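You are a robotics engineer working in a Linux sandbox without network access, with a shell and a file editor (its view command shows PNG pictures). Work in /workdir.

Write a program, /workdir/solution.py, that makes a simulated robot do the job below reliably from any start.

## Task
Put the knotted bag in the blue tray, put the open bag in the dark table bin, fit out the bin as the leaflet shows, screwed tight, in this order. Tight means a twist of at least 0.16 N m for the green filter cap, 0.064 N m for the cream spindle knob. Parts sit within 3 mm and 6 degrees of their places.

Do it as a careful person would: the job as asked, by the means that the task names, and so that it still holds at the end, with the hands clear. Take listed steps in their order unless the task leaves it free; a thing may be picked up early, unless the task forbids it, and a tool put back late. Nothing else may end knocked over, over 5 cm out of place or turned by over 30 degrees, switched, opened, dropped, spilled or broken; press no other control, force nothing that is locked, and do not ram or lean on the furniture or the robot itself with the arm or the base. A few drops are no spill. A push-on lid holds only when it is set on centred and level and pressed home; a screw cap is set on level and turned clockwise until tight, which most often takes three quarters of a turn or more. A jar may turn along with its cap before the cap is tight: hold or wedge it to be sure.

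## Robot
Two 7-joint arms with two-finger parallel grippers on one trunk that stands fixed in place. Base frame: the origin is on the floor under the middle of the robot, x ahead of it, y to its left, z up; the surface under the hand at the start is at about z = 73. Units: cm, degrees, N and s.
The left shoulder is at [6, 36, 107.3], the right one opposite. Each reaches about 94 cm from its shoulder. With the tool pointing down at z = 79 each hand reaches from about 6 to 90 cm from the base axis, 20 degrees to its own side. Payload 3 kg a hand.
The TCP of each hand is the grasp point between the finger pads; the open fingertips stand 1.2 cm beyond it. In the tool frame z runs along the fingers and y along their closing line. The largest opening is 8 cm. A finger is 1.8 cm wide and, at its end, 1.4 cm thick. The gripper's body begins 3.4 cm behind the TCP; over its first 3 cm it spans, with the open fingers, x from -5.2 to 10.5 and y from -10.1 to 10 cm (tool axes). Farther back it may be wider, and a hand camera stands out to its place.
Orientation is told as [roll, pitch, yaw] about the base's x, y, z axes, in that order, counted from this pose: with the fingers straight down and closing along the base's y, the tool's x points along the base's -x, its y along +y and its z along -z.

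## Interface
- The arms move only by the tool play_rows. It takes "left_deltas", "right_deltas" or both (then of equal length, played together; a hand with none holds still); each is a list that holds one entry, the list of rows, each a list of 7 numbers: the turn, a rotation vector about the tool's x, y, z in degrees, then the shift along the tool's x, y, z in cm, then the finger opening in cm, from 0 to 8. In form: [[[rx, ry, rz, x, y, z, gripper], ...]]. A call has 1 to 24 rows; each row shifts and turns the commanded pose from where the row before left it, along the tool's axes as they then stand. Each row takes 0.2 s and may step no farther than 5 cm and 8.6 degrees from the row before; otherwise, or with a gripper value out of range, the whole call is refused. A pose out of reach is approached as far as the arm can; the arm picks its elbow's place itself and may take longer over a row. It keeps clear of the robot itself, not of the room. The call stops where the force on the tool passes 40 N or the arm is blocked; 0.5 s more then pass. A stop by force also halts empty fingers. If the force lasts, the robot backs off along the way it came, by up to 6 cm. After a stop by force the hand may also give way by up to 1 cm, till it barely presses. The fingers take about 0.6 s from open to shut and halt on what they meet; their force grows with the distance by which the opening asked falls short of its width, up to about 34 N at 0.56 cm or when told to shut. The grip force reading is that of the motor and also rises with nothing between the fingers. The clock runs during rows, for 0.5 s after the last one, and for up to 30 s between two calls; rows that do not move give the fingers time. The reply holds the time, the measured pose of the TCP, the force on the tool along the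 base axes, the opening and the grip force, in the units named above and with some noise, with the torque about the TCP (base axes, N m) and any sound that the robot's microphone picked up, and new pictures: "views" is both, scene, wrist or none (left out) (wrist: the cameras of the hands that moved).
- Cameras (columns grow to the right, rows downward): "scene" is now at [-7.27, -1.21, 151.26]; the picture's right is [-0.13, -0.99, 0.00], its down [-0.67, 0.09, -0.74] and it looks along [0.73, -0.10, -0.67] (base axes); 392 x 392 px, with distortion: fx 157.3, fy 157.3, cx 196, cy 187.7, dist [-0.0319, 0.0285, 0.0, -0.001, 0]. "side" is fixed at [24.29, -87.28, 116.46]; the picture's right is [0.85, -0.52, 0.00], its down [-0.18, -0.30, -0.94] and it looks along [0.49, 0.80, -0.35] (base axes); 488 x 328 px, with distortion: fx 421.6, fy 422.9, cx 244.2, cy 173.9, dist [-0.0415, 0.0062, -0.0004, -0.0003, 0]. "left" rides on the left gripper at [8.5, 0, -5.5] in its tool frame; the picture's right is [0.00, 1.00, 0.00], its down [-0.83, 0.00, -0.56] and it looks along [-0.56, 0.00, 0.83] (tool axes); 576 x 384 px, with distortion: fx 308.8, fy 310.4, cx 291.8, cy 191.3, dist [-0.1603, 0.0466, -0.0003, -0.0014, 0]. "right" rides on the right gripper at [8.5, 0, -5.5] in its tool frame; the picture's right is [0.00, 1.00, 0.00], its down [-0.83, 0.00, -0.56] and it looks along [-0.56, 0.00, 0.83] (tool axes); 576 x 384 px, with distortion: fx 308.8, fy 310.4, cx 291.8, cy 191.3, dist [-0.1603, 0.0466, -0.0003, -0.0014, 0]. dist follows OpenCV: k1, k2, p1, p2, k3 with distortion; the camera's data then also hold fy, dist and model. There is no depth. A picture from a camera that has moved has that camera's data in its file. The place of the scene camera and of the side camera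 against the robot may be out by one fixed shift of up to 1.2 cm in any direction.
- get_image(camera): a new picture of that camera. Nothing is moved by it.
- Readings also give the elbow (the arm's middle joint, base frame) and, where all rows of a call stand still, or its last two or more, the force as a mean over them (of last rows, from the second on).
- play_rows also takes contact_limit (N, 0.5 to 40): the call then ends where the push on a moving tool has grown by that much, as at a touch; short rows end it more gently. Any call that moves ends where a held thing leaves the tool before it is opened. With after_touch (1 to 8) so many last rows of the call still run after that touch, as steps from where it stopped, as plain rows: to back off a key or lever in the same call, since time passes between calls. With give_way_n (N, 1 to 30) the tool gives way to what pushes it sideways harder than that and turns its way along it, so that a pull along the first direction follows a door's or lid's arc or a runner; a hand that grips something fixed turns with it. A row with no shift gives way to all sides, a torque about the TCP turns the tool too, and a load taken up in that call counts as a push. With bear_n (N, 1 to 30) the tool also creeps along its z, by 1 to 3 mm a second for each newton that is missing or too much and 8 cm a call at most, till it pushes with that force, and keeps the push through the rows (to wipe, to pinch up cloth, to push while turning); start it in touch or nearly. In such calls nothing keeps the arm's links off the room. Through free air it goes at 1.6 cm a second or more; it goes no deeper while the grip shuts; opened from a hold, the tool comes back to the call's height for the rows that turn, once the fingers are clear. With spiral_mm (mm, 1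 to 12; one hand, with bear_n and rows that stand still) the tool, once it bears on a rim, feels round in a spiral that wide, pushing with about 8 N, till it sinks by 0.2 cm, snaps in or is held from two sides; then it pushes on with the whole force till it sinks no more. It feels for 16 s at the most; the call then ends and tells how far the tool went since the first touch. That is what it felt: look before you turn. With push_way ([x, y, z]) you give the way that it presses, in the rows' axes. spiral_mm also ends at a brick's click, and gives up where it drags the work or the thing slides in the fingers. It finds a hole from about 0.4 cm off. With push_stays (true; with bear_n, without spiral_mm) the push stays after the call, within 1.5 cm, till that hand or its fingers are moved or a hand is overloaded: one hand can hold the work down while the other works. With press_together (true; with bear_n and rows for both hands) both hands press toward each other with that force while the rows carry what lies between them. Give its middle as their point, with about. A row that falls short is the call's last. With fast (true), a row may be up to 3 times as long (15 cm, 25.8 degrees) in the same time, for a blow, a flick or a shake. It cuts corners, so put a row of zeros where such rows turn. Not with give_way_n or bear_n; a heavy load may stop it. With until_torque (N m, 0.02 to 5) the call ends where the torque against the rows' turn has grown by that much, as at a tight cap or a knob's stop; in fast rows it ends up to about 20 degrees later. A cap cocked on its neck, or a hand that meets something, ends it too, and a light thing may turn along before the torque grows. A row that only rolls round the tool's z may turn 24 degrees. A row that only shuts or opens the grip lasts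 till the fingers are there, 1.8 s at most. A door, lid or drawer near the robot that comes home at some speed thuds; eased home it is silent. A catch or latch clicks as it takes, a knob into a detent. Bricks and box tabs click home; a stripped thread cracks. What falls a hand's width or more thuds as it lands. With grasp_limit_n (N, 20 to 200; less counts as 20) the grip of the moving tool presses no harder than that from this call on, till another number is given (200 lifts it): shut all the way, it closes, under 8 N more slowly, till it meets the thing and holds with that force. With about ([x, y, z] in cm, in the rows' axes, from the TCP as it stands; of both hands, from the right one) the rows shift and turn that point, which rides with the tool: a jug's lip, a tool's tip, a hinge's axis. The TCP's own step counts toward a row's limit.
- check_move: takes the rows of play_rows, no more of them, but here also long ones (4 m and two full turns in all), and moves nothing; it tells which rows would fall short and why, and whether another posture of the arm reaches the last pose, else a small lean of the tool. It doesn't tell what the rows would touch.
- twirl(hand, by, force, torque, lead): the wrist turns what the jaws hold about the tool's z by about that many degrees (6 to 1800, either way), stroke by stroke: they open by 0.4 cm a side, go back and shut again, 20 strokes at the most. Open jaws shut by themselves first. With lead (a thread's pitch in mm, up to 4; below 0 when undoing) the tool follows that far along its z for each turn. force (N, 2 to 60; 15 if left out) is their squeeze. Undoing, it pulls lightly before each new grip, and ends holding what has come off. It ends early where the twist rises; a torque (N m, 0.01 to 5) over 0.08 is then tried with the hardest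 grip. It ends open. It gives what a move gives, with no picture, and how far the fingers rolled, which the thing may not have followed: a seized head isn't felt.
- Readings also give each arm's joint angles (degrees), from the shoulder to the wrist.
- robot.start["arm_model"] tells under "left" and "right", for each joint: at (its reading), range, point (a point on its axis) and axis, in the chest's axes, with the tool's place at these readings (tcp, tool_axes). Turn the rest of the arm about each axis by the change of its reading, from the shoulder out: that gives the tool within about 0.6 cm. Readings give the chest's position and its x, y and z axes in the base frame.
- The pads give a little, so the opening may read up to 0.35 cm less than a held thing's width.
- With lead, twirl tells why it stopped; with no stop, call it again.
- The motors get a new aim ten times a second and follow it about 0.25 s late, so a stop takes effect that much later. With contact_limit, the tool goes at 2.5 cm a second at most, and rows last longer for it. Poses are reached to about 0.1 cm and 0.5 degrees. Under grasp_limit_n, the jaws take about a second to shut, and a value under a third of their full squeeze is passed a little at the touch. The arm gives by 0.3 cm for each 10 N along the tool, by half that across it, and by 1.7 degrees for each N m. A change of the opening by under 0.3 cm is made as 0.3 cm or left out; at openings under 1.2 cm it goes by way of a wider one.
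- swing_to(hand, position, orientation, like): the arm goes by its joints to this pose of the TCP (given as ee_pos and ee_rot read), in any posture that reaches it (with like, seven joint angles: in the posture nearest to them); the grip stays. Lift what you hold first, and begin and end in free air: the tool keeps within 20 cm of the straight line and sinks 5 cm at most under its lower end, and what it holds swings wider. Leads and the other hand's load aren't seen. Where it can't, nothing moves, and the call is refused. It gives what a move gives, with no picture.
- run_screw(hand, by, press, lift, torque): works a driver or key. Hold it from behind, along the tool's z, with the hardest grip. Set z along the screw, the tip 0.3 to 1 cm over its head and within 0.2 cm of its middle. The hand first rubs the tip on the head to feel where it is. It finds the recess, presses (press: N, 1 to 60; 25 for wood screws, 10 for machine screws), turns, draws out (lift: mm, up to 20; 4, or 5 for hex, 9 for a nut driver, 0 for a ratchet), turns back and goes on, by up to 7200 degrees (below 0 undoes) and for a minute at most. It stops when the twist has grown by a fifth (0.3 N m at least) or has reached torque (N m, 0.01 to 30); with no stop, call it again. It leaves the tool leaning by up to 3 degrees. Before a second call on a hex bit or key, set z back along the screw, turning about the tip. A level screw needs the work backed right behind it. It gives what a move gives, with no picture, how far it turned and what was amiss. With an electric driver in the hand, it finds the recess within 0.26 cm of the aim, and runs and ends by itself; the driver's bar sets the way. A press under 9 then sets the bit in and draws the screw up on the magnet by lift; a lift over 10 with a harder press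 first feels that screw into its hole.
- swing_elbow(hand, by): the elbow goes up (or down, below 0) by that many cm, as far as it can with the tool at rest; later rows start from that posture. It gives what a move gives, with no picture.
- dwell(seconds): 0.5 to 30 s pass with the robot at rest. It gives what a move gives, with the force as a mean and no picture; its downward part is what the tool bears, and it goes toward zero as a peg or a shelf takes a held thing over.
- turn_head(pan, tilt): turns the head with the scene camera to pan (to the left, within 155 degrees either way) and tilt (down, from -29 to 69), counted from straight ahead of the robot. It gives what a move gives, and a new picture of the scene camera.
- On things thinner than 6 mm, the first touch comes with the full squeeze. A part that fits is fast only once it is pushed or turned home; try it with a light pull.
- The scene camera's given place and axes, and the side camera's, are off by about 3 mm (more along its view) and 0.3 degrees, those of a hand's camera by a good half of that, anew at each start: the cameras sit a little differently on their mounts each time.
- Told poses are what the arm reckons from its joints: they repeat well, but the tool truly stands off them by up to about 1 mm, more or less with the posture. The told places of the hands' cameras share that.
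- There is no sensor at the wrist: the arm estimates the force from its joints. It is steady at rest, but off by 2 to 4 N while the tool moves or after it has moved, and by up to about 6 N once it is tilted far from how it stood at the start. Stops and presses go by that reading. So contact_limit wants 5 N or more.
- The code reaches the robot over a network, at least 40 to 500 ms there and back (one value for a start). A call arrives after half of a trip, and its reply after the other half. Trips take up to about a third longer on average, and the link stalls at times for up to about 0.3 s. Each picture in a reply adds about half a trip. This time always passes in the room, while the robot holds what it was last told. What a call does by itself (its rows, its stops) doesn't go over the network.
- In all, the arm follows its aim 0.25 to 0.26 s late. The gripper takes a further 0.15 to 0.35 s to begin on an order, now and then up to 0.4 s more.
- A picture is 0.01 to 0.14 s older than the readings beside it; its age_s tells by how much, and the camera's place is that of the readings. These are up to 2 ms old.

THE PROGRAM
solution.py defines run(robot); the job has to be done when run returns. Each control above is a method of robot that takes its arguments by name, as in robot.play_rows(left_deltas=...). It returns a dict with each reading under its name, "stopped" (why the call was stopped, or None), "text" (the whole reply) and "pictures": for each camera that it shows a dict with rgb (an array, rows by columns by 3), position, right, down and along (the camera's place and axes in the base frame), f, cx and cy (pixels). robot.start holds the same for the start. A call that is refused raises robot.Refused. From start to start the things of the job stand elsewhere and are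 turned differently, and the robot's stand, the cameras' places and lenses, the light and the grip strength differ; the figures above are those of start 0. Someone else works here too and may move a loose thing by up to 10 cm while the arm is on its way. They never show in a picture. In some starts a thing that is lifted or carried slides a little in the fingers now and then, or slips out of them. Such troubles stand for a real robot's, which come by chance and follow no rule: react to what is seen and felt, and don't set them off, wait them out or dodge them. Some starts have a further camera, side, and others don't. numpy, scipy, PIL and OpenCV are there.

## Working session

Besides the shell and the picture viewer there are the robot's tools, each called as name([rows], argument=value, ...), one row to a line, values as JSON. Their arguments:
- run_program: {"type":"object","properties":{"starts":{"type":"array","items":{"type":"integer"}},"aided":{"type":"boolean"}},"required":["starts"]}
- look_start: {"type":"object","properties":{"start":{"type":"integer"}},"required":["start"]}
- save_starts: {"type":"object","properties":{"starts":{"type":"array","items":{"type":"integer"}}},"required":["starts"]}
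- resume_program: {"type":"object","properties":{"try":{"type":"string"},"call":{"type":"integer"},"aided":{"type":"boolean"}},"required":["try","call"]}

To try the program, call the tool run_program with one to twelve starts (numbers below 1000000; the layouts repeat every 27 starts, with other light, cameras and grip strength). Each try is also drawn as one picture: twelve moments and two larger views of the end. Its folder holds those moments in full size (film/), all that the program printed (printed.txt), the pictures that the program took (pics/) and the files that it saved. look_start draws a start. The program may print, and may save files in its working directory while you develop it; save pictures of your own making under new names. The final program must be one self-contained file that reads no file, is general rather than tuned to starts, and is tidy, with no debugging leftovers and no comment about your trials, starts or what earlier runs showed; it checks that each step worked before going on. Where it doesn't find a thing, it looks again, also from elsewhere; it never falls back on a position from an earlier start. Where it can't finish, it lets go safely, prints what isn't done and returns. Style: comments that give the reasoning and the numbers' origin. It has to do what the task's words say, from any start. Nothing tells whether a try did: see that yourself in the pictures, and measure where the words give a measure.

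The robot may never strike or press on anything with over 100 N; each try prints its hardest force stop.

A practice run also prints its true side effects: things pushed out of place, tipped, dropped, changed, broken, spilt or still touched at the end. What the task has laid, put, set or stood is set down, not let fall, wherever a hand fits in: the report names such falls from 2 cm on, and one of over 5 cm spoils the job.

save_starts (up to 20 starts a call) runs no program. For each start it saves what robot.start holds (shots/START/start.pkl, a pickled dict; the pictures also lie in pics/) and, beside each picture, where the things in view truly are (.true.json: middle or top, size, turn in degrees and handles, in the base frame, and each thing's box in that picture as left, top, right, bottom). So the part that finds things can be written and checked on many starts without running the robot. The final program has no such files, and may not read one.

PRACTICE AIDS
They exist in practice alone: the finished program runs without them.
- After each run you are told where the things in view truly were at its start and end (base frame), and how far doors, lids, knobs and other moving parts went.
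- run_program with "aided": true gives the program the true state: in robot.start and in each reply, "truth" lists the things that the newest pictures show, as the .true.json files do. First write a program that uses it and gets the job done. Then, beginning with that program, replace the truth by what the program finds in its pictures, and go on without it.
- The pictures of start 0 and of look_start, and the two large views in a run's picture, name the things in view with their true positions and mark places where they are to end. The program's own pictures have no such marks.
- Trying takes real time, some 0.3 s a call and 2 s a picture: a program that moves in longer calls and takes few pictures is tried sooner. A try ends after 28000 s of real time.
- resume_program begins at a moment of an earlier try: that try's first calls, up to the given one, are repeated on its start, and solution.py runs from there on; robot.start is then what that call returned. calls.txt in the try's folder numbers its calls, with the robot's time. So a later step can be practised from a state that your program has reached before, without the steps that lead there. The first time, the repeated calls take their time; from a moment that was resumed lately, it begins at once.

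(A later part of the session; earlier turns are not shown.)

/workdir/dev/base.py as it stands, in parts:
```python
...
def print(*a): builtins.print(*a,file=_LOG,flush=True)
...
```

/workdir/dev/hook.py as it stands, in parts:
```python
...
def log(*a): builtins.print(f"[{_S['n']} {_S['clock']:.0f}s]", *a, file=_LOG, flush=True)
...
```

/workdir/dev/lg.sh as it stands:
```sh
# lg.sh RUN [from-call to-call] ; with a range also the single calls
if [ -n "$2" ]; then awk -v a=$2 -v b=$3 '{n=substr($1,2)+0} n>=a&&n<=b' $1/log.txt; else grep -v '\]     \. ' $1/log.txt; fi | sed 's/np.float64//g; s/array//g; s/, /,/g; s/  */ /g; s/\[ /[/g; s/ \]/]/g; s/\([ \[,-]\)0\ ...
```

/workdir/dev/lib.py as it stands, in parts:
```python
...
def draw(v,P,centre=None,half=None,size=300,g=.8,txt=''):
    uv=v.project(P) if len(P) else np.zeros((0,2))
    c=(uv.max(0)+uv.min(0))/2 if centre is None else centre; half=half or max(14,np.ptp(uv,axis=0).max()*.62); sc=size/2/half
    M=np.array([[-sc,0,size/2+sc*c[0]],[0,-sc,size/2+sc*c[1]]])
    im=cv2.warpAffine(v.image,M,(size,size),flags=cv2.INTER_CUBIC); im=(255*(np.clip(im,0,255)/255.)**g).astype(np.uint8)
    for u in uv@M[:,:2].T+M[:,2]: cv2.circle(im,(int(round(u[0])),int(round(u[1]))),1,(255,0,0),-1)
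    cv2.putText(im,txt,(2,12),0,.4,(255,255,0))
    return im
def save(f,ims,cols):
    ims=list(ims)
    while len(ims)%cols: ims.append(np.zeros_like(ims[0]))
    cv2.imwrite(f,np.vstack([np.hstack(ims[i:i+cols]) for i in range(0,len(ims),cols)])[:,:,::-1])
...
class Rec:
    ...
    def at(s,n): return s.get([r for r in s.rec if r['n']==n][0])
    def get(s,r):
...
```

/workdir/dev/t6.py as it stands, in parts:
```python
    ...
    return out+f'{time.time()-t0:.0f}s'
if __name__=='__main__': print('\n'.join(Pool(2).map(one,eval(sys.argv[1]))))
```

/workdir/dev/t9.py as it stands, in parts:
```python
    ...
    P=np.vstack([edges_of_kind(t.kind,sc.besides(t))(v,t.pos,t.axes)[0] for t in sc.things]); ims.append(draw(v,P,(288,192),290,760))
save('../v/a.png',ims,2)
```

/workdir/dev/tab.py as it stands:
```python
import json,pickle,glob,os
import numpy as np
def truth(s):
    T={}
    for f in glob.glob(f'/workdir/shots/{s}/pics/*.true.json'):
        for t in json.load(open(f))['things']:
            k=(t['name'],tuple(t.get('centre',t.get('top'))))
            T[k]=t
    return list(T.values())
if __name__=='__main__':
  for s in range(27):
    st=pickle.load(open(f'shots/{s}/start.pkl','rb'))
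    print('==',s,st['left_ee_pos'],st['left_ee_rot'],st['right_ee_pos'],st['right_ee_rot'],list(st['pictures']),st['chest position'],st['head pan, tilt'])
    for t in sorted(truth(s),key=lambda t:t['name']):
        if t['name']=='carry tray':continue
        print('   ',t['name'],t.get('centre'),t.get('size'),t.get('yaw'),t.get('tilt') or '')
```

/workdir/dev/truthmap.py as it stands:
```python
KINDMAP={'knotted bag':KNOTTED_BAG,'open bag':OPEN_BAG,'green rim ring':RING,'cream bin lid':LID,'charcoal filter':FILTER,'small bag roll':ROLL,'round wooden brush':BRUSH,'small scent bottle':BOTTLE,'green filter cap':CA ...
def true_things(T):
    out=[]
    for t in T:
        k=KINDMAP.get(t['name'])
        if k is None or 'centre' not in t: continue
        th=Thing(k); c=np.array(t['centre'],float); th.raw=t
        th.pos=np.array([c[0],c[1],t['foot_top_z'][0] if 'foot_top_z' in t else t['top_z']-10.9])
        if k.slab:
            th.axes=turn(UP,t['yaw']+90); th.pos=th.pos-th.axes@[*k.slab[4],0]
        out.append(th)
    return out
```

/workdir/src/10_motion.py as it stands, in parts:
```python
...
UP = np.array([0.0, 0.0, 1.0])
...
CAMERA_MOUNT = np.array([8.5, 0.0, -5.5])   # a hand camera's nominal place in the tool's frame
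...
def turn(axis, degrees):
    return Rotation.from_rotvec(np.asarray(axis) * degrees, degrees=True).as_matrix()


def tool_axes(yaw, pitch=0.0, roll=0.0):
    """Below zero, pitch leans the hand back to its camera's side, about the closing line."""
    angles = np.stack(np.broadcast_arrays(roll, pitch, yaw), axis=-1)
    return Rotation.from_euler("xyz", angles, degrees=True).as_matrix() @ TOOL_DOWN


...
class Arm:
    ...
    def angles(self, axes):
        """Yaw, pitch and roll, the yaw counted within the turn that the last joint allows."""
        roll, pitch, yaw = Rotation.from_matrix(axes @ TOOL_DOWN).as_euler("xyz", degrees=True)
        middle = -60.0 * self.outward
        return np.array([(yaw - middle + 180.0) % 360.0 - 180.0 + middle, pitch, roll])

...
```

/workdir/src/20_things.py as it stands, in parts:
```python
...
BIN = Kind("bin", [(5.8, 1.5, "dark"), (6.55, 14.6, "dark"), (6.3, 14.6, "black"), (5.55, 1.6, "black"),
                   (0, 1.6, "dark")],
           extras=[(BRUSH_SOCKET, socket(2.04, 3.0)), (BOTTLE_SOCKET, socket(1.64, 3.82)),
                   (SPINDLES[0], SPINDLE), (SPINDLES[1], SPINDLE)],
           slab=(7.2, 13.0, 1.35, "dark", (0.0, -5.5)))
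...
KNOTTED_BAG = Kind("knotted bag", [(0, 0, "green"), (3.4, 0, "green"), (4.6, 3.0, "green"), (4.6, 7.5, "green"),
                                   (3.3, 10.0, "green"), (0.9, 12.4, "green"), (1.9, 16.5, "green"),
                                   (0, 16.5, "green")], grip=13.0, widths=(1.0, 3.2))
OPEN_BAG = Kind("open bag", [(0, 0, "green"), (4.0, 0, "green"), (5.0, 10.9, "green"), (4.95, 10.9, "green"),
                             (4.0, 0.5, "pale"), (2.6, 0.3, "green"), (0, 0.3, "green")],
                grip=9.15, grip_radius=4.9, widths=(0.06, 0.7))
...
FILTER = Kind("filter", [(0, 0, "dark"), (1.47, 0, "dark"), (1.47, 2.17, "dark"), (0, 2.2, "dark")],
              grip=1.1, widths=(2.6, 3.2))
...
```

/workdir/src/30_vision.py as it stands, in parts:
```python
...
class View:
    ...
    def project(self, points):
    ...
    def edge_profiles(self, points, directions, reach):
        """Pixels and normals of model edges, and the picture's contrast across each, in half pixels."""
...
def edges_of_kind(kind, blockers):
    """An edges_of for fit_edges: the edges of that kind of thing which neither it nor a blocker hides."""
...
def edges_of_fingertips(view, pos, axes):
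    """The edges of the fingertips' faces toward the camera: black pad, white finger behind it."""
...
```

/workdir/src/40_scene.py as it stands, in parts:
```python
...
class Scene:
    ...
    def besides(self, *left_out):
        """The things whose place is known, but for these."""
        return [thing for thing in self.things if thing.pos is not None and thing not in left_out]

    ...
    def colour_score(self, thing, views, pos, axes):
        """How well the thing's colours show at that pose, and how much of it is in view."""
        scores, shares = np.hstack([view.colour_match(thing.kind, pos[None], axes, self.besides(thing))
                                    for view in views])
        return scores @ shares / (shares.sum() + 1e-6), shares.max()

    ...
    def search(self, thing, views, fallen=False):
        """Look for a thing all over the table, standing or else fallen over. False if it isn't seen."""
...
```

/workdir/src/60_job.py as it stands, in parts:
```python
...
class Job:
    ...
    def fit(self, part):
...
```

run_program(starts=[12], aided=true)

```text
start 12: the program ran to its end; ended at 892 s after 579 calls; force stops 0; side effects: none; picture: runs/016_start12/film.png
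truly, at the start (base frame, cm): knotted bag middle [73.1, 3.5, 83.8], turned -90.0 degrees; carry tray top [65.6, 32.2, 74.3], turned -90.0 degrees; open bag middle [65.6, 18.0, 78.6]; green rim ring middle [83.6, 31.7, 75.0], turned -90.0 degrees; cream bin lid middle [85.1, 16.3, 75.7], turned -90.0 degrees; charcoal filter middle [69.2, -20.6, 75.0], turned -94.0 degrees; small bag roll middle [57.5, -15.0, 77.0], turned 130.0 degrees; small bag roll middle [75.6, -28.0, 77.0], turned -90.0 degrees; round wooden brush middle [64.6, -36.0, 77.7], turned -90.0 degrees; small scent bottle middle [74.6, -36.0, 78.8], turned -90.0 degrees; green filter cap middle [62.6, -28.0, 75.2], turned -90.0 degrees; cream spindle knob middle [55.8, -37.5, 74.8], turned -67.0 degrees; cream spindle knob middle [68.6, -28.0, 74.8], turned -90.0 degrees; blue tray middle [65.6, 32.2, 75.6], turned -90.0 degrees; dark table bin middle [73.1, -2.0, 81.2], turned -90.0 degrees; beige work board middle [74.1, -1.5, 73.4], turned -90.0 degrees
truly, at the end (base frame, cm): knotted bag middle [65.6, 31.3, 82.6], turned -91.0 degrees; carry tray top [65.7, 32.2, 74.3], turned -90.0 degrees; open bag middle [65.7, 18.0, 78.6]; green rim ring middle [73.2, 3.3, 88.8], turned 68.0 degrees; cream bin lid middle [73.2, 3.3, 91.0], turned 152.0 degrees; charcoal filter middle [69.2, -20.6, 75.0], turned -94.0 degrees; small bag roll middle [57.5, -15.0, 77.0], turned 130.0 degrees; small bag roll middle [75.6, -28.0, 77.0], turned -90.0 degrees; round wooden brush middle [64.6, -36.0, 77.7], turned -90.0 degrees; small scent bottle middle [74.6, -36.0, 78.8], turned -90.0 degrees; green filter cap middle [73.2, 3.3, 93.1], turned -28.0 degrees; cream spindle knob middle [55.8, -37.5, 74.8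], turned -67.0 degrees; cream spindle knob middle [69.8, -6.8, 82.8], turned 79.0 degrees; dark table bin middle [73.2, -2.2, 81.2], turned -91.0 degrees; beige work board middle [74.1, -1.5, 73.4], turned -90.0 degrees; leaflet middle [106.9, -1.6, 86.3], turned -91.0 degrees
```

```bash
cd /workdir; cat > dev/tq.py <<'E'
import re,sys,numpy as np
out=''
for l in open(f'/workdir/runs/{sys.argv[1]}/log.txt'):
    if '] stroke' in l: print(l.split('stroke')[1].strip(),'|',out); out=''
    m=re.match(r'\[(\d+) (\d+)s\]\s+\. \w (\d+) \[(.*?)\] \[(.*?)\] F \[(.*?)\] T \[(.*?)\] w (\S+)(.*)',l)
    if not m: continue
    p,r,F=(np.array(m[i].split(),float) for i in(4,5,6)); T=np.array(m[7].split(','),float)
    if 'until' in m[9]:
        t=re.search('<.*?>',m[9]); out+=(f'T0 {T0:.0f} ' if not out else '')+f' {r[2]:.0f}:T{T[2]*100:.0f}/F{F[2]:.0f}'+('!' if 'stopped' in m[9] else '')+(t[0] if t else '')+(' '+m[9][m[9].index('heard'):][:20] if 'heard' in m[9] else '')
    T0=T[2]*100
E
python dev/tq.py 016_start12; grep -c heard runs/016_start12/log.txt
```

```text
0 140 0 | T0 5  7:T12/F10<92.1 132 -90>
1 278 0 | T0 7  10:T6/F7<92.0 -5 -92>
2 416 0 | T0 3  9:T3/F8<91.9 -143 -95>
3 437 1 | T0 -4  127:T3/F2!<91.9 -163 -95>
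4 574 0 | T0 6  10:T8/F7<91.8 59 -129>
5 712 0 | T0 6  10:T4/F5<91.8 -75 100>
6 748 1 | T0 2  112:T-1/F2!<91.8 -110 66>
7 886 0 | T0 12  10:T5/F7<91.8 115 -65>
8 921 1 | T0 4  112:T12/F1!<91.8 80 -99>
9 957 2 | T0 1  112:T9/F-1!<91.8 44 -135>
10 980 3 | T0 4  145:T15/F8<91.8 42 -138> 142:T18/F8<91.8 39 -141> 139:T17/F8<91.8 36 -144> 136:T24/F8<91.8 33 -147> 133:T21/F7<91.8 30 -150> 130:T23/F8<91.8 27 -153> 127:T2/F8<91.8 24 -156> 124:T11/F8<91.8 21 -159>
11 1004 4 | T0 10  145:T21/F10<91.8 17 -162> 142:T30/F11<91.8 14 -165> 139:T24/F10<91.8 11 -168> 136:T28/F10<91.8 9 -171> 133:T9/F9<91.8 6 -174> 130:T7/F9<91.8 3 -176> 127:T16/F8<91.8 0 -180> 124:T23/F9<91.8 -3 177>
12 1028 5 | T0 7  145:T16/F9<91.8 -6 174> 142:T13/F7<91.8 -9 171> 139:T27/F7<91.8 -12 168> 136:T17/F7<91.8 -15 165> 133:T9/F9<91.8 -18 162> 130:T13/F10<91.8 -21 159> 127:T17/F8<91.8 -24 156> 124:T31/F8<91.8 -27 153>
0 42 0 | T0 33  -107:T18/F2<82.5 39 -90>
1 84 0 | T0 14  -107:T28/F2<82.5 -1 -90>
2 126 0 | T0 22  -107:T31/F1<82.5 -43 -90>
3 168 0 | T0 14  -107:T26/F0<82.5 -85 -90>
4 210 0 | T0 20  -107:T16/F1<82.4 -127 -90>
5 252 0 | T0 35  -107:T15/F2<82.4 -170 -90>
6 295 0 | T0 18  -107:T17/F1<82.4 146 -90>
7 337 0 | T0 27  -107:T19/F2<82.4 102 -90>
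8 379 0 | T0 28  -107:T10/F-0<82.4 58 -90>
9 421 0 | T0 20  -107:T24/F2<82.4 13 -90>
10 463 0 | T0 30  -107:T14/F1<82.4 -31 -90>
11 505 0 | T0 15  -107:T-1/F1<82.4 -73 -90>
12 547 0 | T0 21  -107:T5/F0<82.3 -116 -90>
13 589 0 | T0 11  -107:T13/F1<82.3 -159 -90>
14 631 0 | T0 17  -107:T18/F1<82.3 158 -91>
15 674 0 | T0 23  -107:T25/F-0<82.3 115 -90>
16 716 0 | T0 17  -107:T3/F1<82.3 73 -90>
17 758 0 | T0 17  -107:T18/F-0<82.3 31 -90>
18 800 0 | T0 22  -107:T12/F3<82.3 -11 -91>
19 842 0 | T0 23  -107:T-1/F1<82.3 -52 -91>
20 885 0 | T0 22  -107:T21/F1<82.2 -94 -91>
21 927 0 | T0 23  -107:T12/F4<82.2 -134 -91>
22 969 0 | T0 14  -107:T2/F2<82.2 -175 -91>
23 1011 0 | T0 22  -107:T9/F2<82.2 142 -91>
24 1054 0 | T0 10  -107:T15/F2<82.2 100 -91>
25 1095 0 | T0 16  -107:T9/F1<82.2 57 -91>
26 1138 0 | T0 33  -107:T12/F1<82.2 12 -91>
27 1180 0 | T0 1  -107:T0/F0<82.2 -32 -91>
28 1222 0 | T0 12  -107:T1/F0<82.2 -76 -91>
29 1264 0 | T0 26  -108:T13/F2<82.1 -118 -91>
30 1306 0 | T0 32  -107:T13/F2<82.1 -161 -91>
31 1348 0 | T0 19  -107:T19/F3<82.1 155 -91>
32 1390 0 | T0 11  -107:T27/F3<82.1 111 -91>
33 1432 0 | T0 13  -107:T9/F1<82.1 69 -91>
34 1474 0 | T0 30  -107:T15/F1<82.1 27 -91>
35 1517 0 | T0 24  -108:T14/F0<82.1 -16 -91>
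36 1559 0 | T0 25  -107:T16/F-1<82.1 -58 -91>
37 1601 0 | T0 30  -107:T27/F-1<82.0 -99 -91>
38 1643 0 | T0 15  -107:T7/F-1<82.0 -141 -91>
39 1685 0 | T0 6  -107:T8/F3<82.0 178 -91>
40 1727 0 | T0 6  -107:T-5/F3<82.0 137 -91>
41 1770 0 | T0 16  -107:T4/F2<82.0 95 -91>
42 1812 0 | T0 18  -107:T22/F0<82.0 52 -91>
43 1854 0 | T0 28  -107:T18/F2<82.0 9 -91>
44 1896 0 | T0 25  -107:T18/F-1<82.0 -35 -91>
45 1937 0 | T0 22  -107:T6/F0<82.0 -79 -91>
46 1980 0 | T0 24  -107:T4/F2<81.9 -123 -91>
47 2022 0 | T0 11  -107:T25/F1<81.9 -167 -91>
48 2063 0 | T0 26  -106:T17/F0<81.9 149 -91>
49 2105 0 | T0 18  -107:T25/F2<81.9 103 -91>
50 2147 0 | T0 29  -107:T34/F-0<81.9 79 -91>
51 2189 0 | T0 17  -107:T33/F-0<81.9 79 -91>
52 2222 1 | T0 22  -98:T14/F0!<81.9 81 -91>
53 2242 2 | T0 7  -86:T9/F-1!<81.9 79 -91>
54 2265 3 | T0 20  -68:T13/F1<81.9 79 -91> -71:T18/F2<81.9 79 -91> -74:T35/F2<81.9 79 -91> -76:T22/F2<81.9 79 -91> -79:T35/F2<81.9 79 -91> -82:T57/F1<81.9 79 -91> -85:T55/F2<81.9 79 -91> -88:T61/F3<81.9 79 -91>
55 2289 4 | T0 10  -68:T14/F1<81.9 79 -91> -71:T35/F2<81.9 79 -91> -74:T26/F3<81.9 79 -91> -77:T33/F1<81.9 79 -91> -79:T45/F2<81.9 79 -91> -82:T51/F1<81.9 79 -91> -85:T54/F1<81.9 79 -91> -88:T52/F1<81.9 79 -91>
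56 2312 5 | T0 18  -68:T36/F2<81.9 79 -91> -71:T29/F3<81.9 79 -91> -74:T28/F2<81.9 79 -91> -77:T39/F1<81.9 79 -91> -79:T86/F2<81.9 79 -91> -82:T82/F2<81.9 79 -91> -85:T83/F1<81.9 78 -91> -88:T76/F0<81.9 79 -91>
0
```

```bash
cd /workdir
grep -E "stroke 12 |leave filter cap" runs/016_start12/log.txt | head -2; cat > solution.py <<'E'
import numpy as np
def run(robot):
    def show(tag,r):
        T={t['name']:t for t in r['truth'] if 'foot_top_z' in t}
        c,l,g=(T.get(n,{}) for n in('green filter cap','cream bin lid','green rim ring'))
        print(tag,r['right_ee_pos'][2],round(r['right_ee_rot'][2]),'F',r['right_ft_force'][2],'T',r['right_wrist_torque'][2],'w',r['right_gripper_width'],'rel',(c.get('yaw',0)-l.get('yaw',0))%360,'lid',l.get('yaw'),'ring',g.get('yaw'),(r['stopped'] or '')[:40],'heard' in r['text'],file=f,flush=True)
    f=open('log.txt','w')
    def P(rows,**k): return robot.play_rows(right_deltas=[[[float(x) for x in q] for q in rows]],**k)
    show('0',P([[0,0,0,0,0,0,6]],views='both'))
    show('g',P([[0,0,0,0,0,0,0]],grasp_limit_n=200))
    for n in (12,16,20,25,30):
        show(f'b{n}',P([[0,0,0,0,0,0,0]]*5,bear_n=n))
        for k in range(3): show(f' t{n}',P([[0,0,2,0,0,0,0]]*4,bear_n=n))
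E
```

```text
[189 346s] stroke 12 1028 5
[191 348s]  leave filter cap
```

resume_program(try="016_start12", call=191, aided=true)

```text
start 12: the program ran to its end; ended at 380 s after 22 calls; force stops 0; side effects: bin vent is still touched; picture: runs/017_start12/film.png
truly, at the start (base frame, cm): knotted bag middle [73.1, 3.5, 83.8], turned -90.0 degrees; carry tray top [65.6, 32.2, 74.3], turned -90.0 degrees; open bag middle [65.6, 18.0, 78.6]; green rim ring middle [83.6, 31.7, 75.0], turned -90.0 degrees; cream bin lid middle [85.1, 16.3, 75.7], turned -90.0 degrees; charcoal filter middle [69.2, -20.6, 75.0], turned -94.0 degrees; small bag roll middle [57.5, -15.0, 77.0], turned 130.0 degrees; small bag roll middle [75.6, -28.0, 77.0], turned -90.0 degrees; round wooden brush middle [64.6, -36.0, 77.7], turned -90.0 degrees; small scent bottle middle [74.6, -36.0, 78.8], turned -90.0 degrees; green filter cap middle [62.6, -28.0, 75.2], turned -90.0 degrees; cream spindle knob middle [55.8, -37.5, 74.8], turned -67.0 degrees; cream spindle knob middle [68.6, -28.0, 74.8], turned -90.0 degrees; blue tray middle [65.6, 32.2, 75.6], turned -90.0 degrees; dark table bin middle [73.1, -2.0, 81.2], turned -90.0 degrees; beige work board middle [74.1, -1.5, 73.4], turned -90.0 degrees
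truly, at the end (base frame, cm): knotted bag middle [65.6, 31.3, 82.6], turned -91.0 degrees; carry tray top [65.6, 32.2, 74.3], turned -90.0 degrees; open bag middle [65.6, 18.0, 78.6]; green rim ring middle [73.3, 3.6, 88.8], turned 42.0 degrees; cream bin lid middle [73.3, 3.7, 91.0], turned 35.0 degrees; charcoal filter middle [69.2, -20.6, 75.0], turned -94.0 degrees; small bag roll middle [57.5, -15.0, 77.0], turned 130.0 degrees; small bag roll middle [75.6, -28.0, 77.0], turned -90.0 degrees; round wooden brush middle [64.6, -36.0, 77.7], turned -90.0 degrees; small scent bottle middle [74.6, -36.0, 78.8], turned -90.0 degrees; green filter cap middle [73.3, 3.7, 93.1], turned -145.0 degrees; cream spindle knob middle [55.8, -37.5, 74.8], turned -67.0 degrees; cream spindle knob middle [68.6, -28.0, 74.8], turned -90.0 degrees; dark table bin middle [73.1, -2.0, 81.2], turned -90.0 degrees; beige work board middle [74.1, -1.5, 73.4], turned -90.0 degrees; blue tray middle [65.6, 32.2, 75.6], turned -90.0 degrees
```

```bash
cd /workdir; cat runs/017_start12/log.txt
```

```text
0 93.19 123 F -0.9 T 0.07 w 5.89 rel 179.0 lid 153.0 ring 69.0  False
g 93.19 123 F -0.9 T 0.06 w 4.9 rel 179.0 lid 153.0 ring 69.0  False
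b12 93.18 123 F 12.7 T 0.07 w 4.9 rel 179.0 lid 153.0 ring 69.0  False
 t12 93.15 116 F 12.7 T 0.25 w 4.9 rel 180.0 lid 145.0 ring 67.0  False
 t12 93.16 108 F 11.2 T 0.17 w 4.9 rel 180.0 lid 137.0 ring 66.0  False
 t12 93.16 100 F 12.3 T 0.21 w 4.9 rel 179.0 lid 130.0 ring 65.0  False
b16 93.16 100 F 16.9 T 0.21 w 4.9 rel 180.0 lid 129.0 ring 65.0  False
 t16 93.17 92 F 17.4 T 0.36 w 4.9 rel 179.0 lid 122.0 ring 61.0  False
 t16 93.16 84 F 14.0 T 0.31 w 4.9 rel 179.0 lid 114.0 ring 61.0  False
 t16 93.16 76 F 15.9 T 0.39 w 4.9 rel 179.0 lid 106.0 ring 60.0  False
b20 93.16 76 F 20.1 T 0.37 w 4.9 rel 179.0 lid 106.0 ring 60.0  False
 t20 93.16 68 F 19.9 T 0.56 w 4.9 rel 179.0 lid 98.0 ring 59.0  False
 t20 93.15 60 F 19.8 T 0.34 w 4.9 rel 180.0 lid 90.0 ring 59.0  False
 t20 93.15 52 F 21.0 T 0.32 w 4.9 rel 180.0 lid 82.0 ring 57.0  False
b25 93.14 52 F 25.3 T 0.35 w 4.9 rel 180.0 lid 82.0 ring 57.0  False
 t25 93.14 44 F 24.9 T 0.59 w 4.9 rel 180.0 lid 74.0 ring 53.0  False
 t25 93.13 36 F 26.0 T 0.49 w 4.9 rel 180.0 lid 66.0 ring 53.0  False
 t25 93.12 28 F 25.0 T 0.51 w 4.9 rel 179.0 lid 59.0 ring 52.0  False
b30 93.12 28 F 30.1 T 0.41 w 4.9 rel 180.0 lid 58.0 ring 52.0  False
 t30 93.1 20 F 29.8 T 0.56 w 4.9 rel 179.0 lid 51.0 ring 45.0  False
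 t30 93.09 13 F 31.2 T 0.61 w 4.9 rel 180.0 lid 43.0 ring 42.0  False
 t30 93.06 4 F 30.1 T 0.52 w 4.9 rel 180.0 lid 35.0 ring 42.0  False
```

```bash
cd /workdir
cat > dev/fs.py <<'E'
# summary of fits in logs
import re,sys,numpy as np,collections
D=collections.defaultdict(list)
for f in sys.argv[1:]:
    ph='survey'
    for l in open(f+'/log.txt'):
        if 'STEP' in l: ph='take'; st=l.split('STEP')[1].strip()
        elif 'sight_seat' in l and 'File' not in l: ph='seat:'+st
        elif '] ' in l and ' leave ' in l: ph='leave'
        m=re.search(r'fit (.*?) (\d+) merit (\S+) edges (\S+) .*ERR \[(.*?)\]',l)
        if m:
            e=np.array(m[5].split(),float)
            if np.linalg.norm(e)<2: D[(m[1],ph)].append([float(m[3]),float(m[4]),*e])
np.set_printoptions(precision=2,suppress=True)
for k in sorted(D):
    a=np.array(D[k]); print(*k,len(a),f'merit {a[:,0].min():.2f}/{a[:,0].mean():.2f} edges {a[:,1].min():.2f}/{a[:,1].mean():.2f} err {np.hypot(a[:,2],a[:,3]).mean():.2f}/{np.hypot(a[:,2],a[:,3]).max():.2f} z {a[:,4].mean():.2f}'.replace('0.','.'))
E
python dev/fs.py runs/015_* runs/014_* runs/016_*; grep -h " held " runs/015_start12/log.txt | sed 's/np.float64//g; s/array//g; s/, /,/g; s/  */ /g; s/\[ /[/g; s/ \]/]/g; s/\([ \[,-]\)0\./\1./g' | cut -c1-150 | tail -16
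```

```text
bag roll leave 4 merit .63/.70 edges .67/.78 err .21/.30 z .10
bag roll survey 24 merit .51/.59 edges .63/.70 err .16/.25 z .00
bag roll take 12 merit .49/.61 edges .53/.66 err .10/.30 z -.01
bin seat:bag roll 8 merit .35/.47 edges .64/.73 err .11/.13 z .00
bin seat:brush 2 merit .62/.71 edges .72/.79 err .06/.06 z .00
bin seat:open bag 6 merit .30/.39 edges .62/.67 err .09/.12 z .00
bin seat:rim ring 8 merit -.60/.08 edges .64/.70 err .10/.17 z .00
bin seat:scent bottle 2 merit .11/.38 edges .40/.60 err .20/.37 z .00
bin seat:spindle knob 10 merit .38/.66 edges .67/.81 err .08/.22 z .00
bin survey 12 merit .19/.23 edges .52/.57 err .14/.21 z .00
bin take 12 merit .07/.30 edges .65/.68 err .10/.16 z .00
brush leave 1 merit .39/.39 edges .57/.57 err .08/.08 z .00
brush survey 6 merit .43/.56 edges .66/.73 err .14/.17 z .00
brush take 6 merit .25/.43 edges .47/.60 err .06/.09 z .02
filter leave 2 merit .53/.56 edges .55/.58 err .24/.32 z .00
filter survey 12 merit .62/.66 edges .75/.79 err .18/.23 z .00
filter take 9 merit .16/.50 edges .52/.64 err .14/.35 z -.01
filter cap leave 3 merit .25/.42 edges .38/.46 err .20/.34 z .40
filter cap survey 7 merit .77/.80 edges .80/.83 err .15/.21 z .00
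filter cap take 9 merit .61/.77 edges .65/.78 err .08/.16 z -.01
knotted bag leave 4 merit .30/.38 edges .35/.39 err .21/.25 z .00
lid leave 4 merit .37/.41 edges .59/.64 err .13/.19 z .00
lid seat:filter 4 merit .31/.38 edges .55/.62 err .15/.28 z .00
lid seat:filter cap 6 merit .28/.45 edges .54/.69 err .05/.08 z .00
lid survey 8 merit .47/.51 edges .70/.73 err .21/.27 z .00
lid take 12 merit .11/.31 edges .34/.60 err .09/.16 z -.00
open bag leave 3 merit .40/.43 edges .32/.34 err .26/.31 z .00
open bag survey 12 merit .23/.31 edges .28/.35 err .20/.30 z .00
open bag take 9 merit .35/.44 edges .23/.29 err .23/.43 z .01
rim ring leave 4 merit .19/.25 edges .41/.47 err .07/.11 z .00
rim ring seat:lid 8 merit -.16/.24 edges .39/.52 err .13/.20 z .00
rim ring survey 8 merit .70/.72 edges .72/.74 err .24/.32 z .00
rim ring take 12 merit .31/.46 edges .46/.56 err .14/.20 z -.16
scent bottle leave 1 merit .58/.58 edges .66/.66 err .12/.12 z .00
scent bottle survey 8 merit .68/.70 edges .75/.76 err .17/.26 z .00
scent bottle take 3 merit .38/.49 edges .60/.68 err .10/.14 z .05
spindle knob leave 5 merit .62/.69 edges .72/.79 err .11/.15 z .10
spindle knob survey 21 merit .42/.61 edges .56/.71 err .18/.27 z .00
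spindle knob take 15 merit .35/.62 edges .63/.77 err .07/.13 z .00
tray seat:knotted bag 8 merit .47/.80 edges .72/.92 err .24/.65 z .00
tray survey 16 merit .50/.61 edges .58/.67 err .15/.20 z .00
[98 192s] held filter [.16 . 2.07] [-.09 . -1.] -> (([.1 ,-. , 2.13]),([-.12,-. ,-.99]),(0.9230769230769231)) ERR [-.03 .02 .05] yaw -94.0 tilt 0
[101 195s] held filter [.16 . 2.07] [-.09 . -1.] -> (([.11,-. , 2.12]),([-.12, . ,-.99]),(0.8717948717948718)) ERR [-.03 .01 -.01] yaw -94.0 tilt 0
[125 237s] held filter cap [.02 -. 1.75] [. . -1.] -> (([. ,-. , 1.72]),([-.01,-. ,-1.]),(0.7704918032786885)) ERR [-.04 .03 .08] yaw -90.0 tilt 1
[128 240s] held filter cap [.02 -. 1.75] [. . -1.] -> (([-. ,-. , 1.72]),([-.01, . ,-1.]),(0.7704918032786885)) ERR [.03 -.01 -.01] yaw -90.0 tilt 0
[414 679s] held bag roll [2.31 -. 5.14] [-.42 . -.91] -> (([2.18,. ,5.16]),([-.41, . ,-.91]),(0.6608695652173913)) ERR [-.01 -.07 -.04] yaw -98.0 tilt
[418 684s] held bag roll [2.31 -. 5.14] [-.42 . -.91] -> (([2.44,-. , 4.89]),([-.51,-. ,-.86]),(0.7788461538461539)) ERR [.05 -.08 -.03] yaw -99.0 til
[440 722s] held bag roll [3.27 -. 4.66] [-.57 . -.82] -> (([3.25,-. , 4.55]),([-.54,-. ,-.84]),(0.6363636363636364)) ERR [.02 . -.03] yaw 130.0 tilt 0
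[444 727s] held bag roll [3.27 -. 4.66] [-.57 . -.82] -> (([3.22,. ,4.52]),([-.52,-. ,-.85]),(0.5795454545454546)) ERR [-. .02 .05] yaw 130.0 tilt 0
[462 769s] held spindle knob [-.85 . 1.52] [.5 -. -.87] -> (([-.8 , . , 1.45]),([.51,-. ,-.86]),(0.7647058823529411)) ERR [.02 .05 -.04] yaw -12.0 til
[465 772s] held spindle knob [-.85 . 1.52] [.5 -. -.87] -> (([-.72,-. , 1.51]),([.47,-. ,-.88]),(0.7058823529411765)) ERR [-. .06 -.01] yaw -12.0 tilt
[650 1022s] held spindle knob [-.68 -. 1.45] [.42 . -.91] -> (([-.7 ,-. , 1.41]),([.44, . ,-.9]),(0.875)) ERR [-.01 .01 .] yaw 135.0 tilt 0
[654 1026s] held spindle knob [-.68 -. 1.45] [.42 . -.91] -> (([-.68, . , 1.41]),([.43,-. ,-.9]),(0.71875)) ERR [.02 .03 .06] yaw 135.0 tilt 0
[858 1274s] held brush [. -. 6.42] [. . -1.] -> (([.01,. ,6.32]),([., .,-1.]),(0.4864864864864865)) ERR [-.09 -.04 .01] yaw -70.0 tilt 0
[862 1279s] held brush [. -. 6.42] [. . -1.] -> (([-.09, . , 6.34]),([.02,-. ,-1.]),(0.4909090909090909)) ERR [-.01 -.02 .07] yaw -70.0 tilt 1
[880 1312s] held scent bottle [-.02 . 8.72] [. . -1.] -> (([-.03, . , 8.65]),([.02, . ,-1.]),(0.6195652173913043)) ERR [-.02 .06 .05] yaw -91.0 tilt 0
[884 1316s] held scent bottle [-.02 . 8.72] [. . -1.] -> (([-.03, . , 8.64]),([.02,-. ,-1.]),(0.6483516483516484)) ERR [.04 .02 .04] yaw -90.0 tilt 0
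```

```bash
cd /workdir; python - <<'E'
import re,glob,numpy as np
for f in sorted(glob.glob('runs/01[456]_*/log.txt')):
    for l in open(f):
        m=re.search(r'\[(\d+) .*fit (.*?) (\d+) merit (\S+) edges (\S+) .*ERR \[(.*?)\]',l)
        if m and int(m[1])>12 and ' bag' not in m[2]:
            e=np.array(m[6].split(),float)
            if .19<np.hypot(*e[:2])<2 or float(m[4])<.12: print(f[5:16],m[1],m[2],m[3],m[4],m[5],e)
E
cat > dev/ov.py <<'E'
# ov.py run:n:thingname ... overlay of fit started from truth
from lib import *
NAMES={'knotted bag':'knotted bag','open bag':'open bag','rim ring':'green rim ring','lid':'cream bin lid','filter':'charcoal filter','bag roll':'small bag roll','brush':'round wooden brush','scent bottle':'small scent bottle','filter cap':'green filter cap','spindle knob':'cream spindle knob','tray':'blue tray','bin':'dark table bin'}
if __name__=='__main__':
  ims=[]; C={}
  for s in sys.argv[1:]:
    run,n,name=s.split(':'); R=C.get(run) or C.setdefault(run,Rec(run)); r,a,sc,part,v=R.at(int(n))
    t=part if name in part.name else [t for t in sc.things if name in t.name][0]
    if t is a.held: pos,axes,m=t.pos,t.axes,0
    else: m,pos,axes=sc.fit(t,[v],t.pos,t.axes,1.)
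    P=edges_of_kind(t.kind,sc.besides(t))(v,pos,axes)[0]
    ims.append(draw(v,P,size=330,g=.6,txt=f'{s} {m:.2f} {sc.colour_score(t,[v],pos,axes)[0]:.2f}'))
  save('../v/a.png',ims,4)
E
```

```text
014_start6/ 21 tray 1 0.77 0.89 [-0.65  0.02  0.  ]
015_start12 24 tray 1 0.92 1.00 [-0.15 -0.13  0.  ]
015_start12 51 rim ring 1 0.61 0.62 [ 0.03 -0.2  -0.33]
015_start12 81 rim ring 1 -0.01 0.43 [-0.03 -0.16  0.  ]
015_start12 884 bin 1 0.11 0.40 [-0.1   0.36  0.  ]
015_start8/ 15 bin 1 0.07 0.70 [ 0.03 -0.02  0.  ]
015_start8/ 22 tray 1 0.61 0.72 [-0.21  0.03  0.  ]
015_start8/ 62 bin 1 -0.50 0.64 [ 0.05 -0.05  0.  ]
015_start8/ 78 lid 1 0.11 0.34 [ 0.05 -0.02  0.  ]
015_start8/ 88 rim ring 1 0.43 0.69 [ 0.06 -0.19  0.  ]
015_start8/ 101 lid 1 0.37 0.59 [ 0.12 -0.15  0.  ]
015_start8/ 104 filter 1 0.45 0.64 [-0.26 -0.07  0.  ]
015_start8/ 106 filter 1 0.16 0.52 [-0.34 -0.07  0.  ]
015_start8/ 106 filter 2 0.34 0.62 [-0.23 -0.06 -0.06]
015_start8/ 111 lid 1 0.31 0.62 [-0.2  -0.05  0.  ]
015_start8/ 114 lid 1 0.36 0.55 [-0.27 -0.06  0.  ]
015_start8/ 124 filter 1 0.60 0.62 [-0.32 -0.04  0.  ]
015_start8/ 411 bag roll 1 0.50 0.53 [-0.1  -0.19  0.  ]
015_start8/ 429 bag roll 1 0.63 0.79 [-0.08 -0.26  0.1 ]
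015_start8/ 433 bag roll 1 0.49 0.57 [-0.21 -0.22  0.  ]
015_start8/ 454 bag roll 1 0.70 0.76 [-0.16 -0.25  0.1 ]
015_start8/ 466 bin 1 0.72 0.79 [ 0.22 -0.02  0.  ]
016_start12 24 tray 1 0.85 0.98 [-0.32 -0.15  0.  ]
016_start12 35 rim ring 1 0.64 0.66 [ 0.03 -0.2  -0.34]
016_start12 46 bin 1 -0.60 0.64 [-0.09 -0.14  0.  ]
016_start12 67 rim ring 1 -0.16 0.39 [ 0.07 -0.11  0.  ]
016_start12 194 filter cap 1 0.25 0.38 [ 0.15 -0.3   0.4 ]
```

```bash
cd /workdir/dev; python ov.py 015_start8:62:bin 015_start8:15:bin 015_start12:884:bin 015_start12:81:ring 015_start8:104:filter 015_start8:106:filter 015_start8:114:lid 015_start8:78:lid 015_start8:433:roll 015_start12:418:roll 015_start12:51:ring 014_start6:21:tray; grep calib ../runs/015*/log.txt
```

```text
../runs/015_start12/log.txt:[3 4s] calib left [-0.07  0.06  0.03] 0.8854166666666666 [0.  0.1]
../runs/015_start12/log.txt:[5 6s] calib right [-0.06  0.06 -0.3 ] 0.9479166666666666 [0.03 0.07]
../runs/015_start8/log.txt:[3 4s] calib left [-0.15  0.15  0.04] 0.9479166666666666 [0.04 0.08]
../runs/015_start8/log.txt:[5 6s] calib right [ 0.17  0.16 -0.24] 0.9270833333333334 [-0.04  0.13]
```

View /workdir/v/a.png

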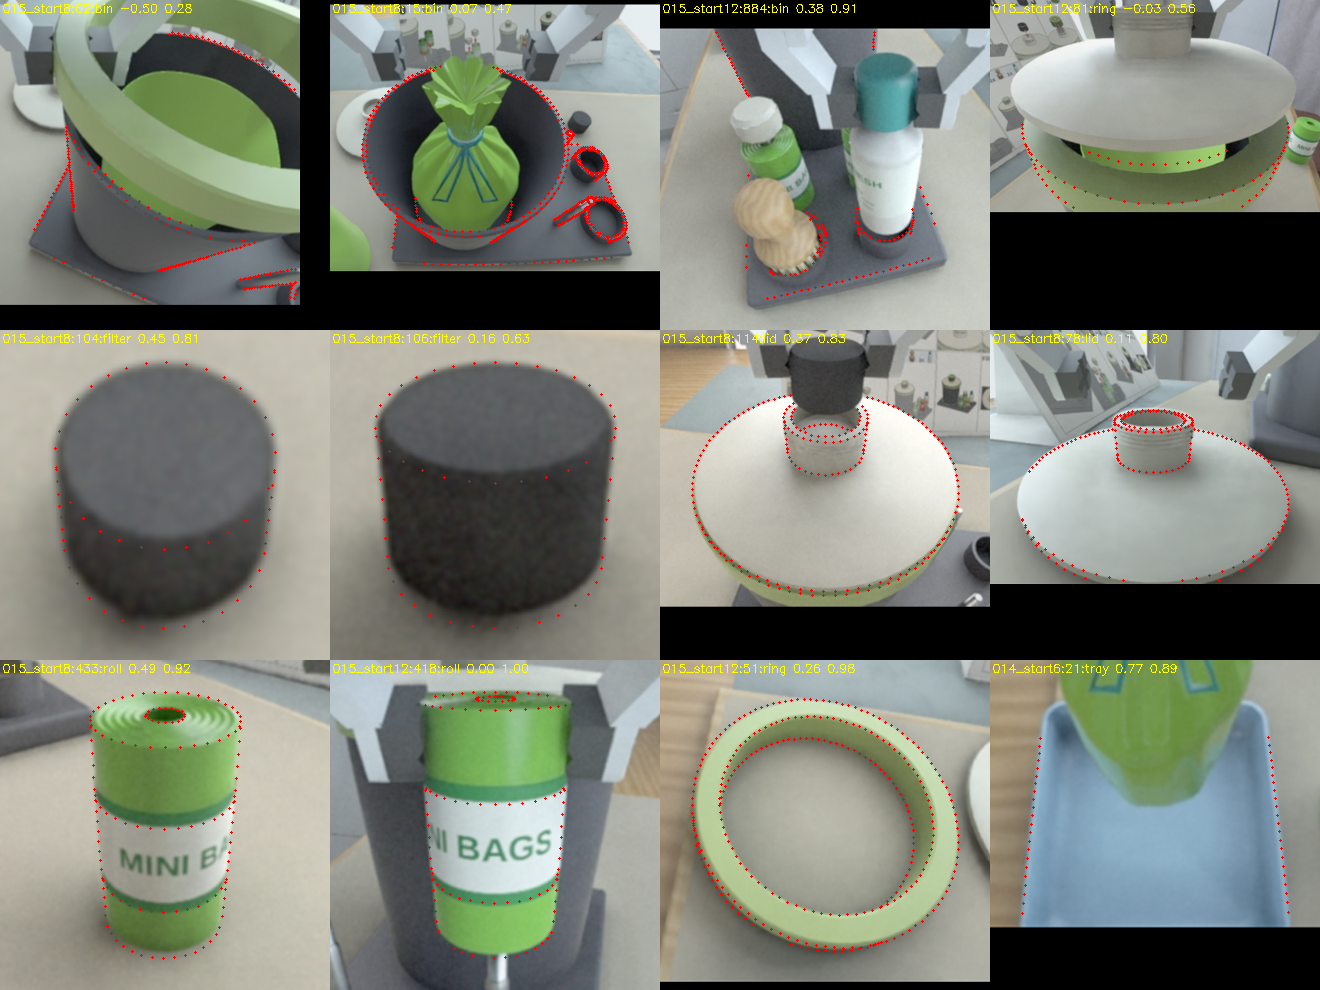

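```bash
cd /workdir/dev; cat > t11.py <<'E'
from lib import *
R=Rec('015_start8'); ims=[]
for n in (104,106):
    r,a,sc,part,v=R.at(n); print({k:x for k,x in r['pic'].items() if k!='rgb'}, v.eye, a.angles(a.axes))
    t=[t for t in r['truth'] if 'charcoal' in t['name']][0]; print(t); p=np.r_[t['centre'][:2],73.9]; print(v.project(p))
    P=edges_of_kind(FILTER,())(v,p,np.eye(3))[0]; ims.append(draw(v,P,size=330,g=.6))
    ims.append(draw(v,edges_of_fingertips(v,a.pos,a.axes)[0][:48],size=330,g=.6))
save('../v/a.png',ims,4)
E
python t11.py
```

```text
{'position': array([ 74.65, -15.75,  90.88]), 'right': array([-0.17,  0.98, -0.  ]), 'down': array([0.64, 0.12, 0.76]), 'along': array([ 0.75,  0.13, -0.65]), 'f': 308.8, 'cx': 291.8, 'cy': 191.3, 'fy': 310.4, 'dist': array([-0.16,  0.05, -0.  , -0.  ,  0.  ]), 'model': 'radial', 'age_s': 0.034} [ 74.32 -15.75  91.09] [ 10.  -15.   -0.2]
{'name': 'charcoal filter', 'centre': [84.4, -14.1, 75.0], 'size': [3.0, 3.0, 2.2], 'yaw': -80.0, 'tilt': 0, 'foot_top_z': [73.9, 76.1]}
[290.94  89.74]
{'position': array([ 74.96, -15.71,  81.25]), 'right': array([-0.17,  0.98,  0.  ]), 'down': array([0.65, 0.11, 0.76]), 'along': array([ 0.74,  0.13, -0.65]), 'f': 308.8, 'cx': 291.8, 'cy': 191.3, 'fy': 310.4, 'dist': array([-0.16,  0.05, -0.  , -0.  ,  0.  ]), 'model': 'radial', 'age_s': 0.035} [ 74.63 -15.73  81.46] [  9.9 -15.    0.3]
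{'name': 'charcoal filter', 'centre': [84.4, -14.1, 75.0], 'size': [3.0, 3.0, 2.2], 'yaw': -80.0, 'tilt': 0, 'foot_top_z': [73.9, 76.1]}
[289.01 210.23]
```

View /workdir/v/a.png

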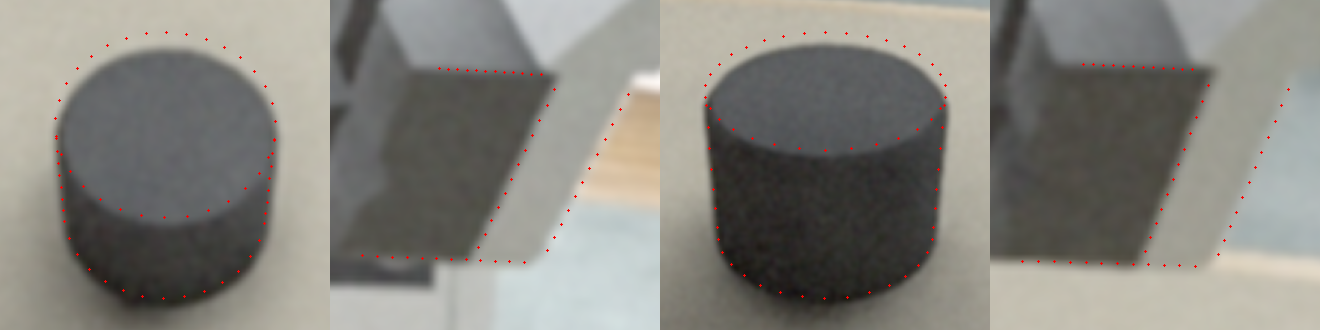

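```bash
cd /workdir/dev; cat > t12.py <<'E'
# full camera calibration against truth
from ov import *
import copy
def truepose(r,t):
    c=[u for u in r['truth'] if u['name']==NAMES[t.name] and 'foot_top_z' in u]
    if not c: return None
    u=min(c,key=lambda u:np.hypot(*(t.pos[:2]-u['centre'][:2]))); p=np.r_[u['centre'][:2],u['foot_top_z'][0]]; ax=np.eye(3)
    if t.kind is BIN: ax=turn(UP,u['yaw']+90); p=p+ax@[0,5.5,0]
    return p,ax
def mod(v,x):
    w=copy.copy(v); w.eye=v.eye+v.tool_axes@x[:3]; w.axes=v.axes@Rotation.from_rotvec(x[3:6],degrees=True).as_matrix(); w.focal=v.focal*(1+x[6:8]/100); w.dist=v.dist+[x[8]/100,0,0,0,0]; return w
for run in sys.argv[1:]:
  R=Rec(run)
  for side in('left','right'):
    D=[]
    for r,a,sc,part,v in R:
        if r['side']!=side or (r['step'] or 0)>5 or len(D)>17: continue
        if r['n']<6: continue
        for t in sc.things:
            if t.pos is None: t.pos=np.array([70,-20,0.])
            q=truepose(r,t)
            if q: t.pos,t.axes=q
        E=[edges_of_kind(t.kind,sc.besides(t))(v,t.pos,t.axes) for t in sc.things if t.kind not in(OPEN_BAG,KNOTTED_BAG) and truepose(r,t)]
        P,T=np.vstack([e[0] for e in E]),np.vstack([e[1] for e in E])
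        if len(P)>10: D.append((v,P,T))
    for free in (6,9):
      x=np.zeros(9)
      for reach in(5,4,3,2,2):
        A=np.eye(9)*([1]*free+[1e9]*(9-free)); b=np.zeros(9); fo=[]
        for v,P,T in D:
            w=mod(v,x); px,nr,pr=w.edge_profiles(P,T,reach); off=(pr.argmax(1)-pr.shape[1]//2)/2; top=pr.max(1)
            J=np.array([((mod(v,x+.01*e).project(P)-px)*nr).sum(1)*100 for e in np.eye(9)]).T
            W=top/(top+8)/(1+(off/(.4*reach))**2)**2; A+=J.T@(J*W[:,None]); b+=J.T@(W*off); fo+=list(abs(off)<1)
        x+=np.linalg.solve(A,b)
      print(run,side,'cal',a.mount-CAMERA_MOUNT,'best',a.mount-CAMERA_MOUNT+x[:3],x[3:],round(np.mean(fo),2))
E
python t12.py 015_start8 015_start12 014_start6
```

```text
015_start8 left cal [ 0.17  0.16 -0.24] best [ 0.2   0.15 -0.24] [ 0.03  0.09 -0.13 -0.   -0.   -0.  ] 0.58
015_start8 left cal [ 0.17  0.16 -0.24] best [ 0.18  0.15 -0.21] [ 0.05  0.1  -0.14 -0.15 -0.22  0.02] 0.58
015_start8 right cal [ 0.17  0.16 -0.24] best [ 0.22  0.09 -0.3 ] [-0.09  0.21 -0.05 -0.    0.   -0.  ] 0.37
015_start8 right cal [ 0.17  0.16 -0.24] best [ 0.21  0.11 -0.28] [-0.1   0.13 -0.04 -0.13 -0.03 -0.17] 0.36
015_start12 left cal [-0.06  0.06 -0.3 ] best [-0.05  0.05 -0.34] [-0.18  0.29 -0.14 -0.   -0.   -0.  ] 0.58
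015_start12 left cal [-0.06  0.06 -0.3 ] best [-0.05  0.04 -0.34] [-0.18  0.3  -0.14  0.09  0.05 -0.11] 0.58
015_start12 right cal [-0.06  0.06 -0.3 ] best [-0.05  0.02 -0.26] [-0.12  0.19  0.08 -0.    0.   -0.  ] 0.54
015_start12 right cal [-0.06  0.06 -0.3 ] best [-0.04  0.02 -0.27] [-0.11  0.19  0.08  0.07  0.06 -0.05] 0.54
014_start6 left cal [ 0.11 -0.07 -0.03] best [ 0.17 -0.02 -0.01] [-0.3  -0.15 -0.01 -0.   -0.    0.  ] 0.61
014_start6 left cal [ 0.11 -0.07 -0.03] best [ 0.16 -0.03 -0.  ] [-0.29 -0.14 -0.01 -0.02 -0.06  0.02] 0.61
014_start6 right cal [ 0.11 -0.07 -0.03] best [ 0.16 -0.06 -0.02] [-0.05 -0.24 -0.1   0.   -0.    0.  ] 0.67
014_start6 right cal [ 0.11 -0.07 -0.03] best [ 0.18 -0.07 -0.05] [-0.05 -0.23 -0.11  0.06 -0.05  0.21] 0.68
```

```bash
cd /workdir/dev; cat > t13.py <<'E'
import sys; A=sys.argv[1:]; sys.argv=sys.argv[:1]
from t12 import *
R=Rec(A[0]); ims=[]
for n in A[1:]:
    r,a,sc,part,v=R.at(int(n))
    for t in sc.things:
        q=truepose(r,t)
        if q: t.pos,t.axes=q
    P=np.vstack([edges_of_kind(t.kind,sc.besides(t))(v,t.pos,t.axes)[0] for t in sc.things]); ims.append(draw(v,P,(288,192),190,760,.7))
save('../v/a.png',ims,2)
E
python t13.py 015_start8 111 414; grep -E "views=" ../runs/015_start8/log.txt | awk '{printf "%s ",$1}' | cut -c1-600
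```

```text
[3 [4 [5 [6 [9 [10 [13 [15 [22 [25 [30 [33 [35 [40 [43 [49 [52 [54 [59 [62 [73 [76 [78 [88 [91 [101 [104 [106 [111 [114 [124 [127 [129 [135 [138 [169 [185 [201 [219 [237 [255 [271 [288 [309 [330 [346 [365 [382 [401 [406 [409 [411 [417 [421 [429 [431 [433 [439 [443 [454 [456 [458 [463 [466 [487 [497 [512 [527 [537 [548 [560 [570 [581 [594 [609 [624 [637 [650 [655 [659 [661 [668 [672 [713 [730 [747 [762 [779 [796 [813 [830 [842 [855 [867 [882 [896 [912 [917 [921 [923 Traceback (most recent call last):
  File "/workdir/dev/t13.py", line 5, in <module>
    r,a,sc,part,v=R.at(int(n))
                  ~~~~^^^^^^^^
  File "/workdir/dev/lib.py", line 46, in at
    def at(s,n): return s.get([r for r in s.rec if r['n']==n][0])
                              ~~~~~~~~~~~~~~~~~~~~~~~~~~~~~~~^^^
IndexError: list index out of range
```

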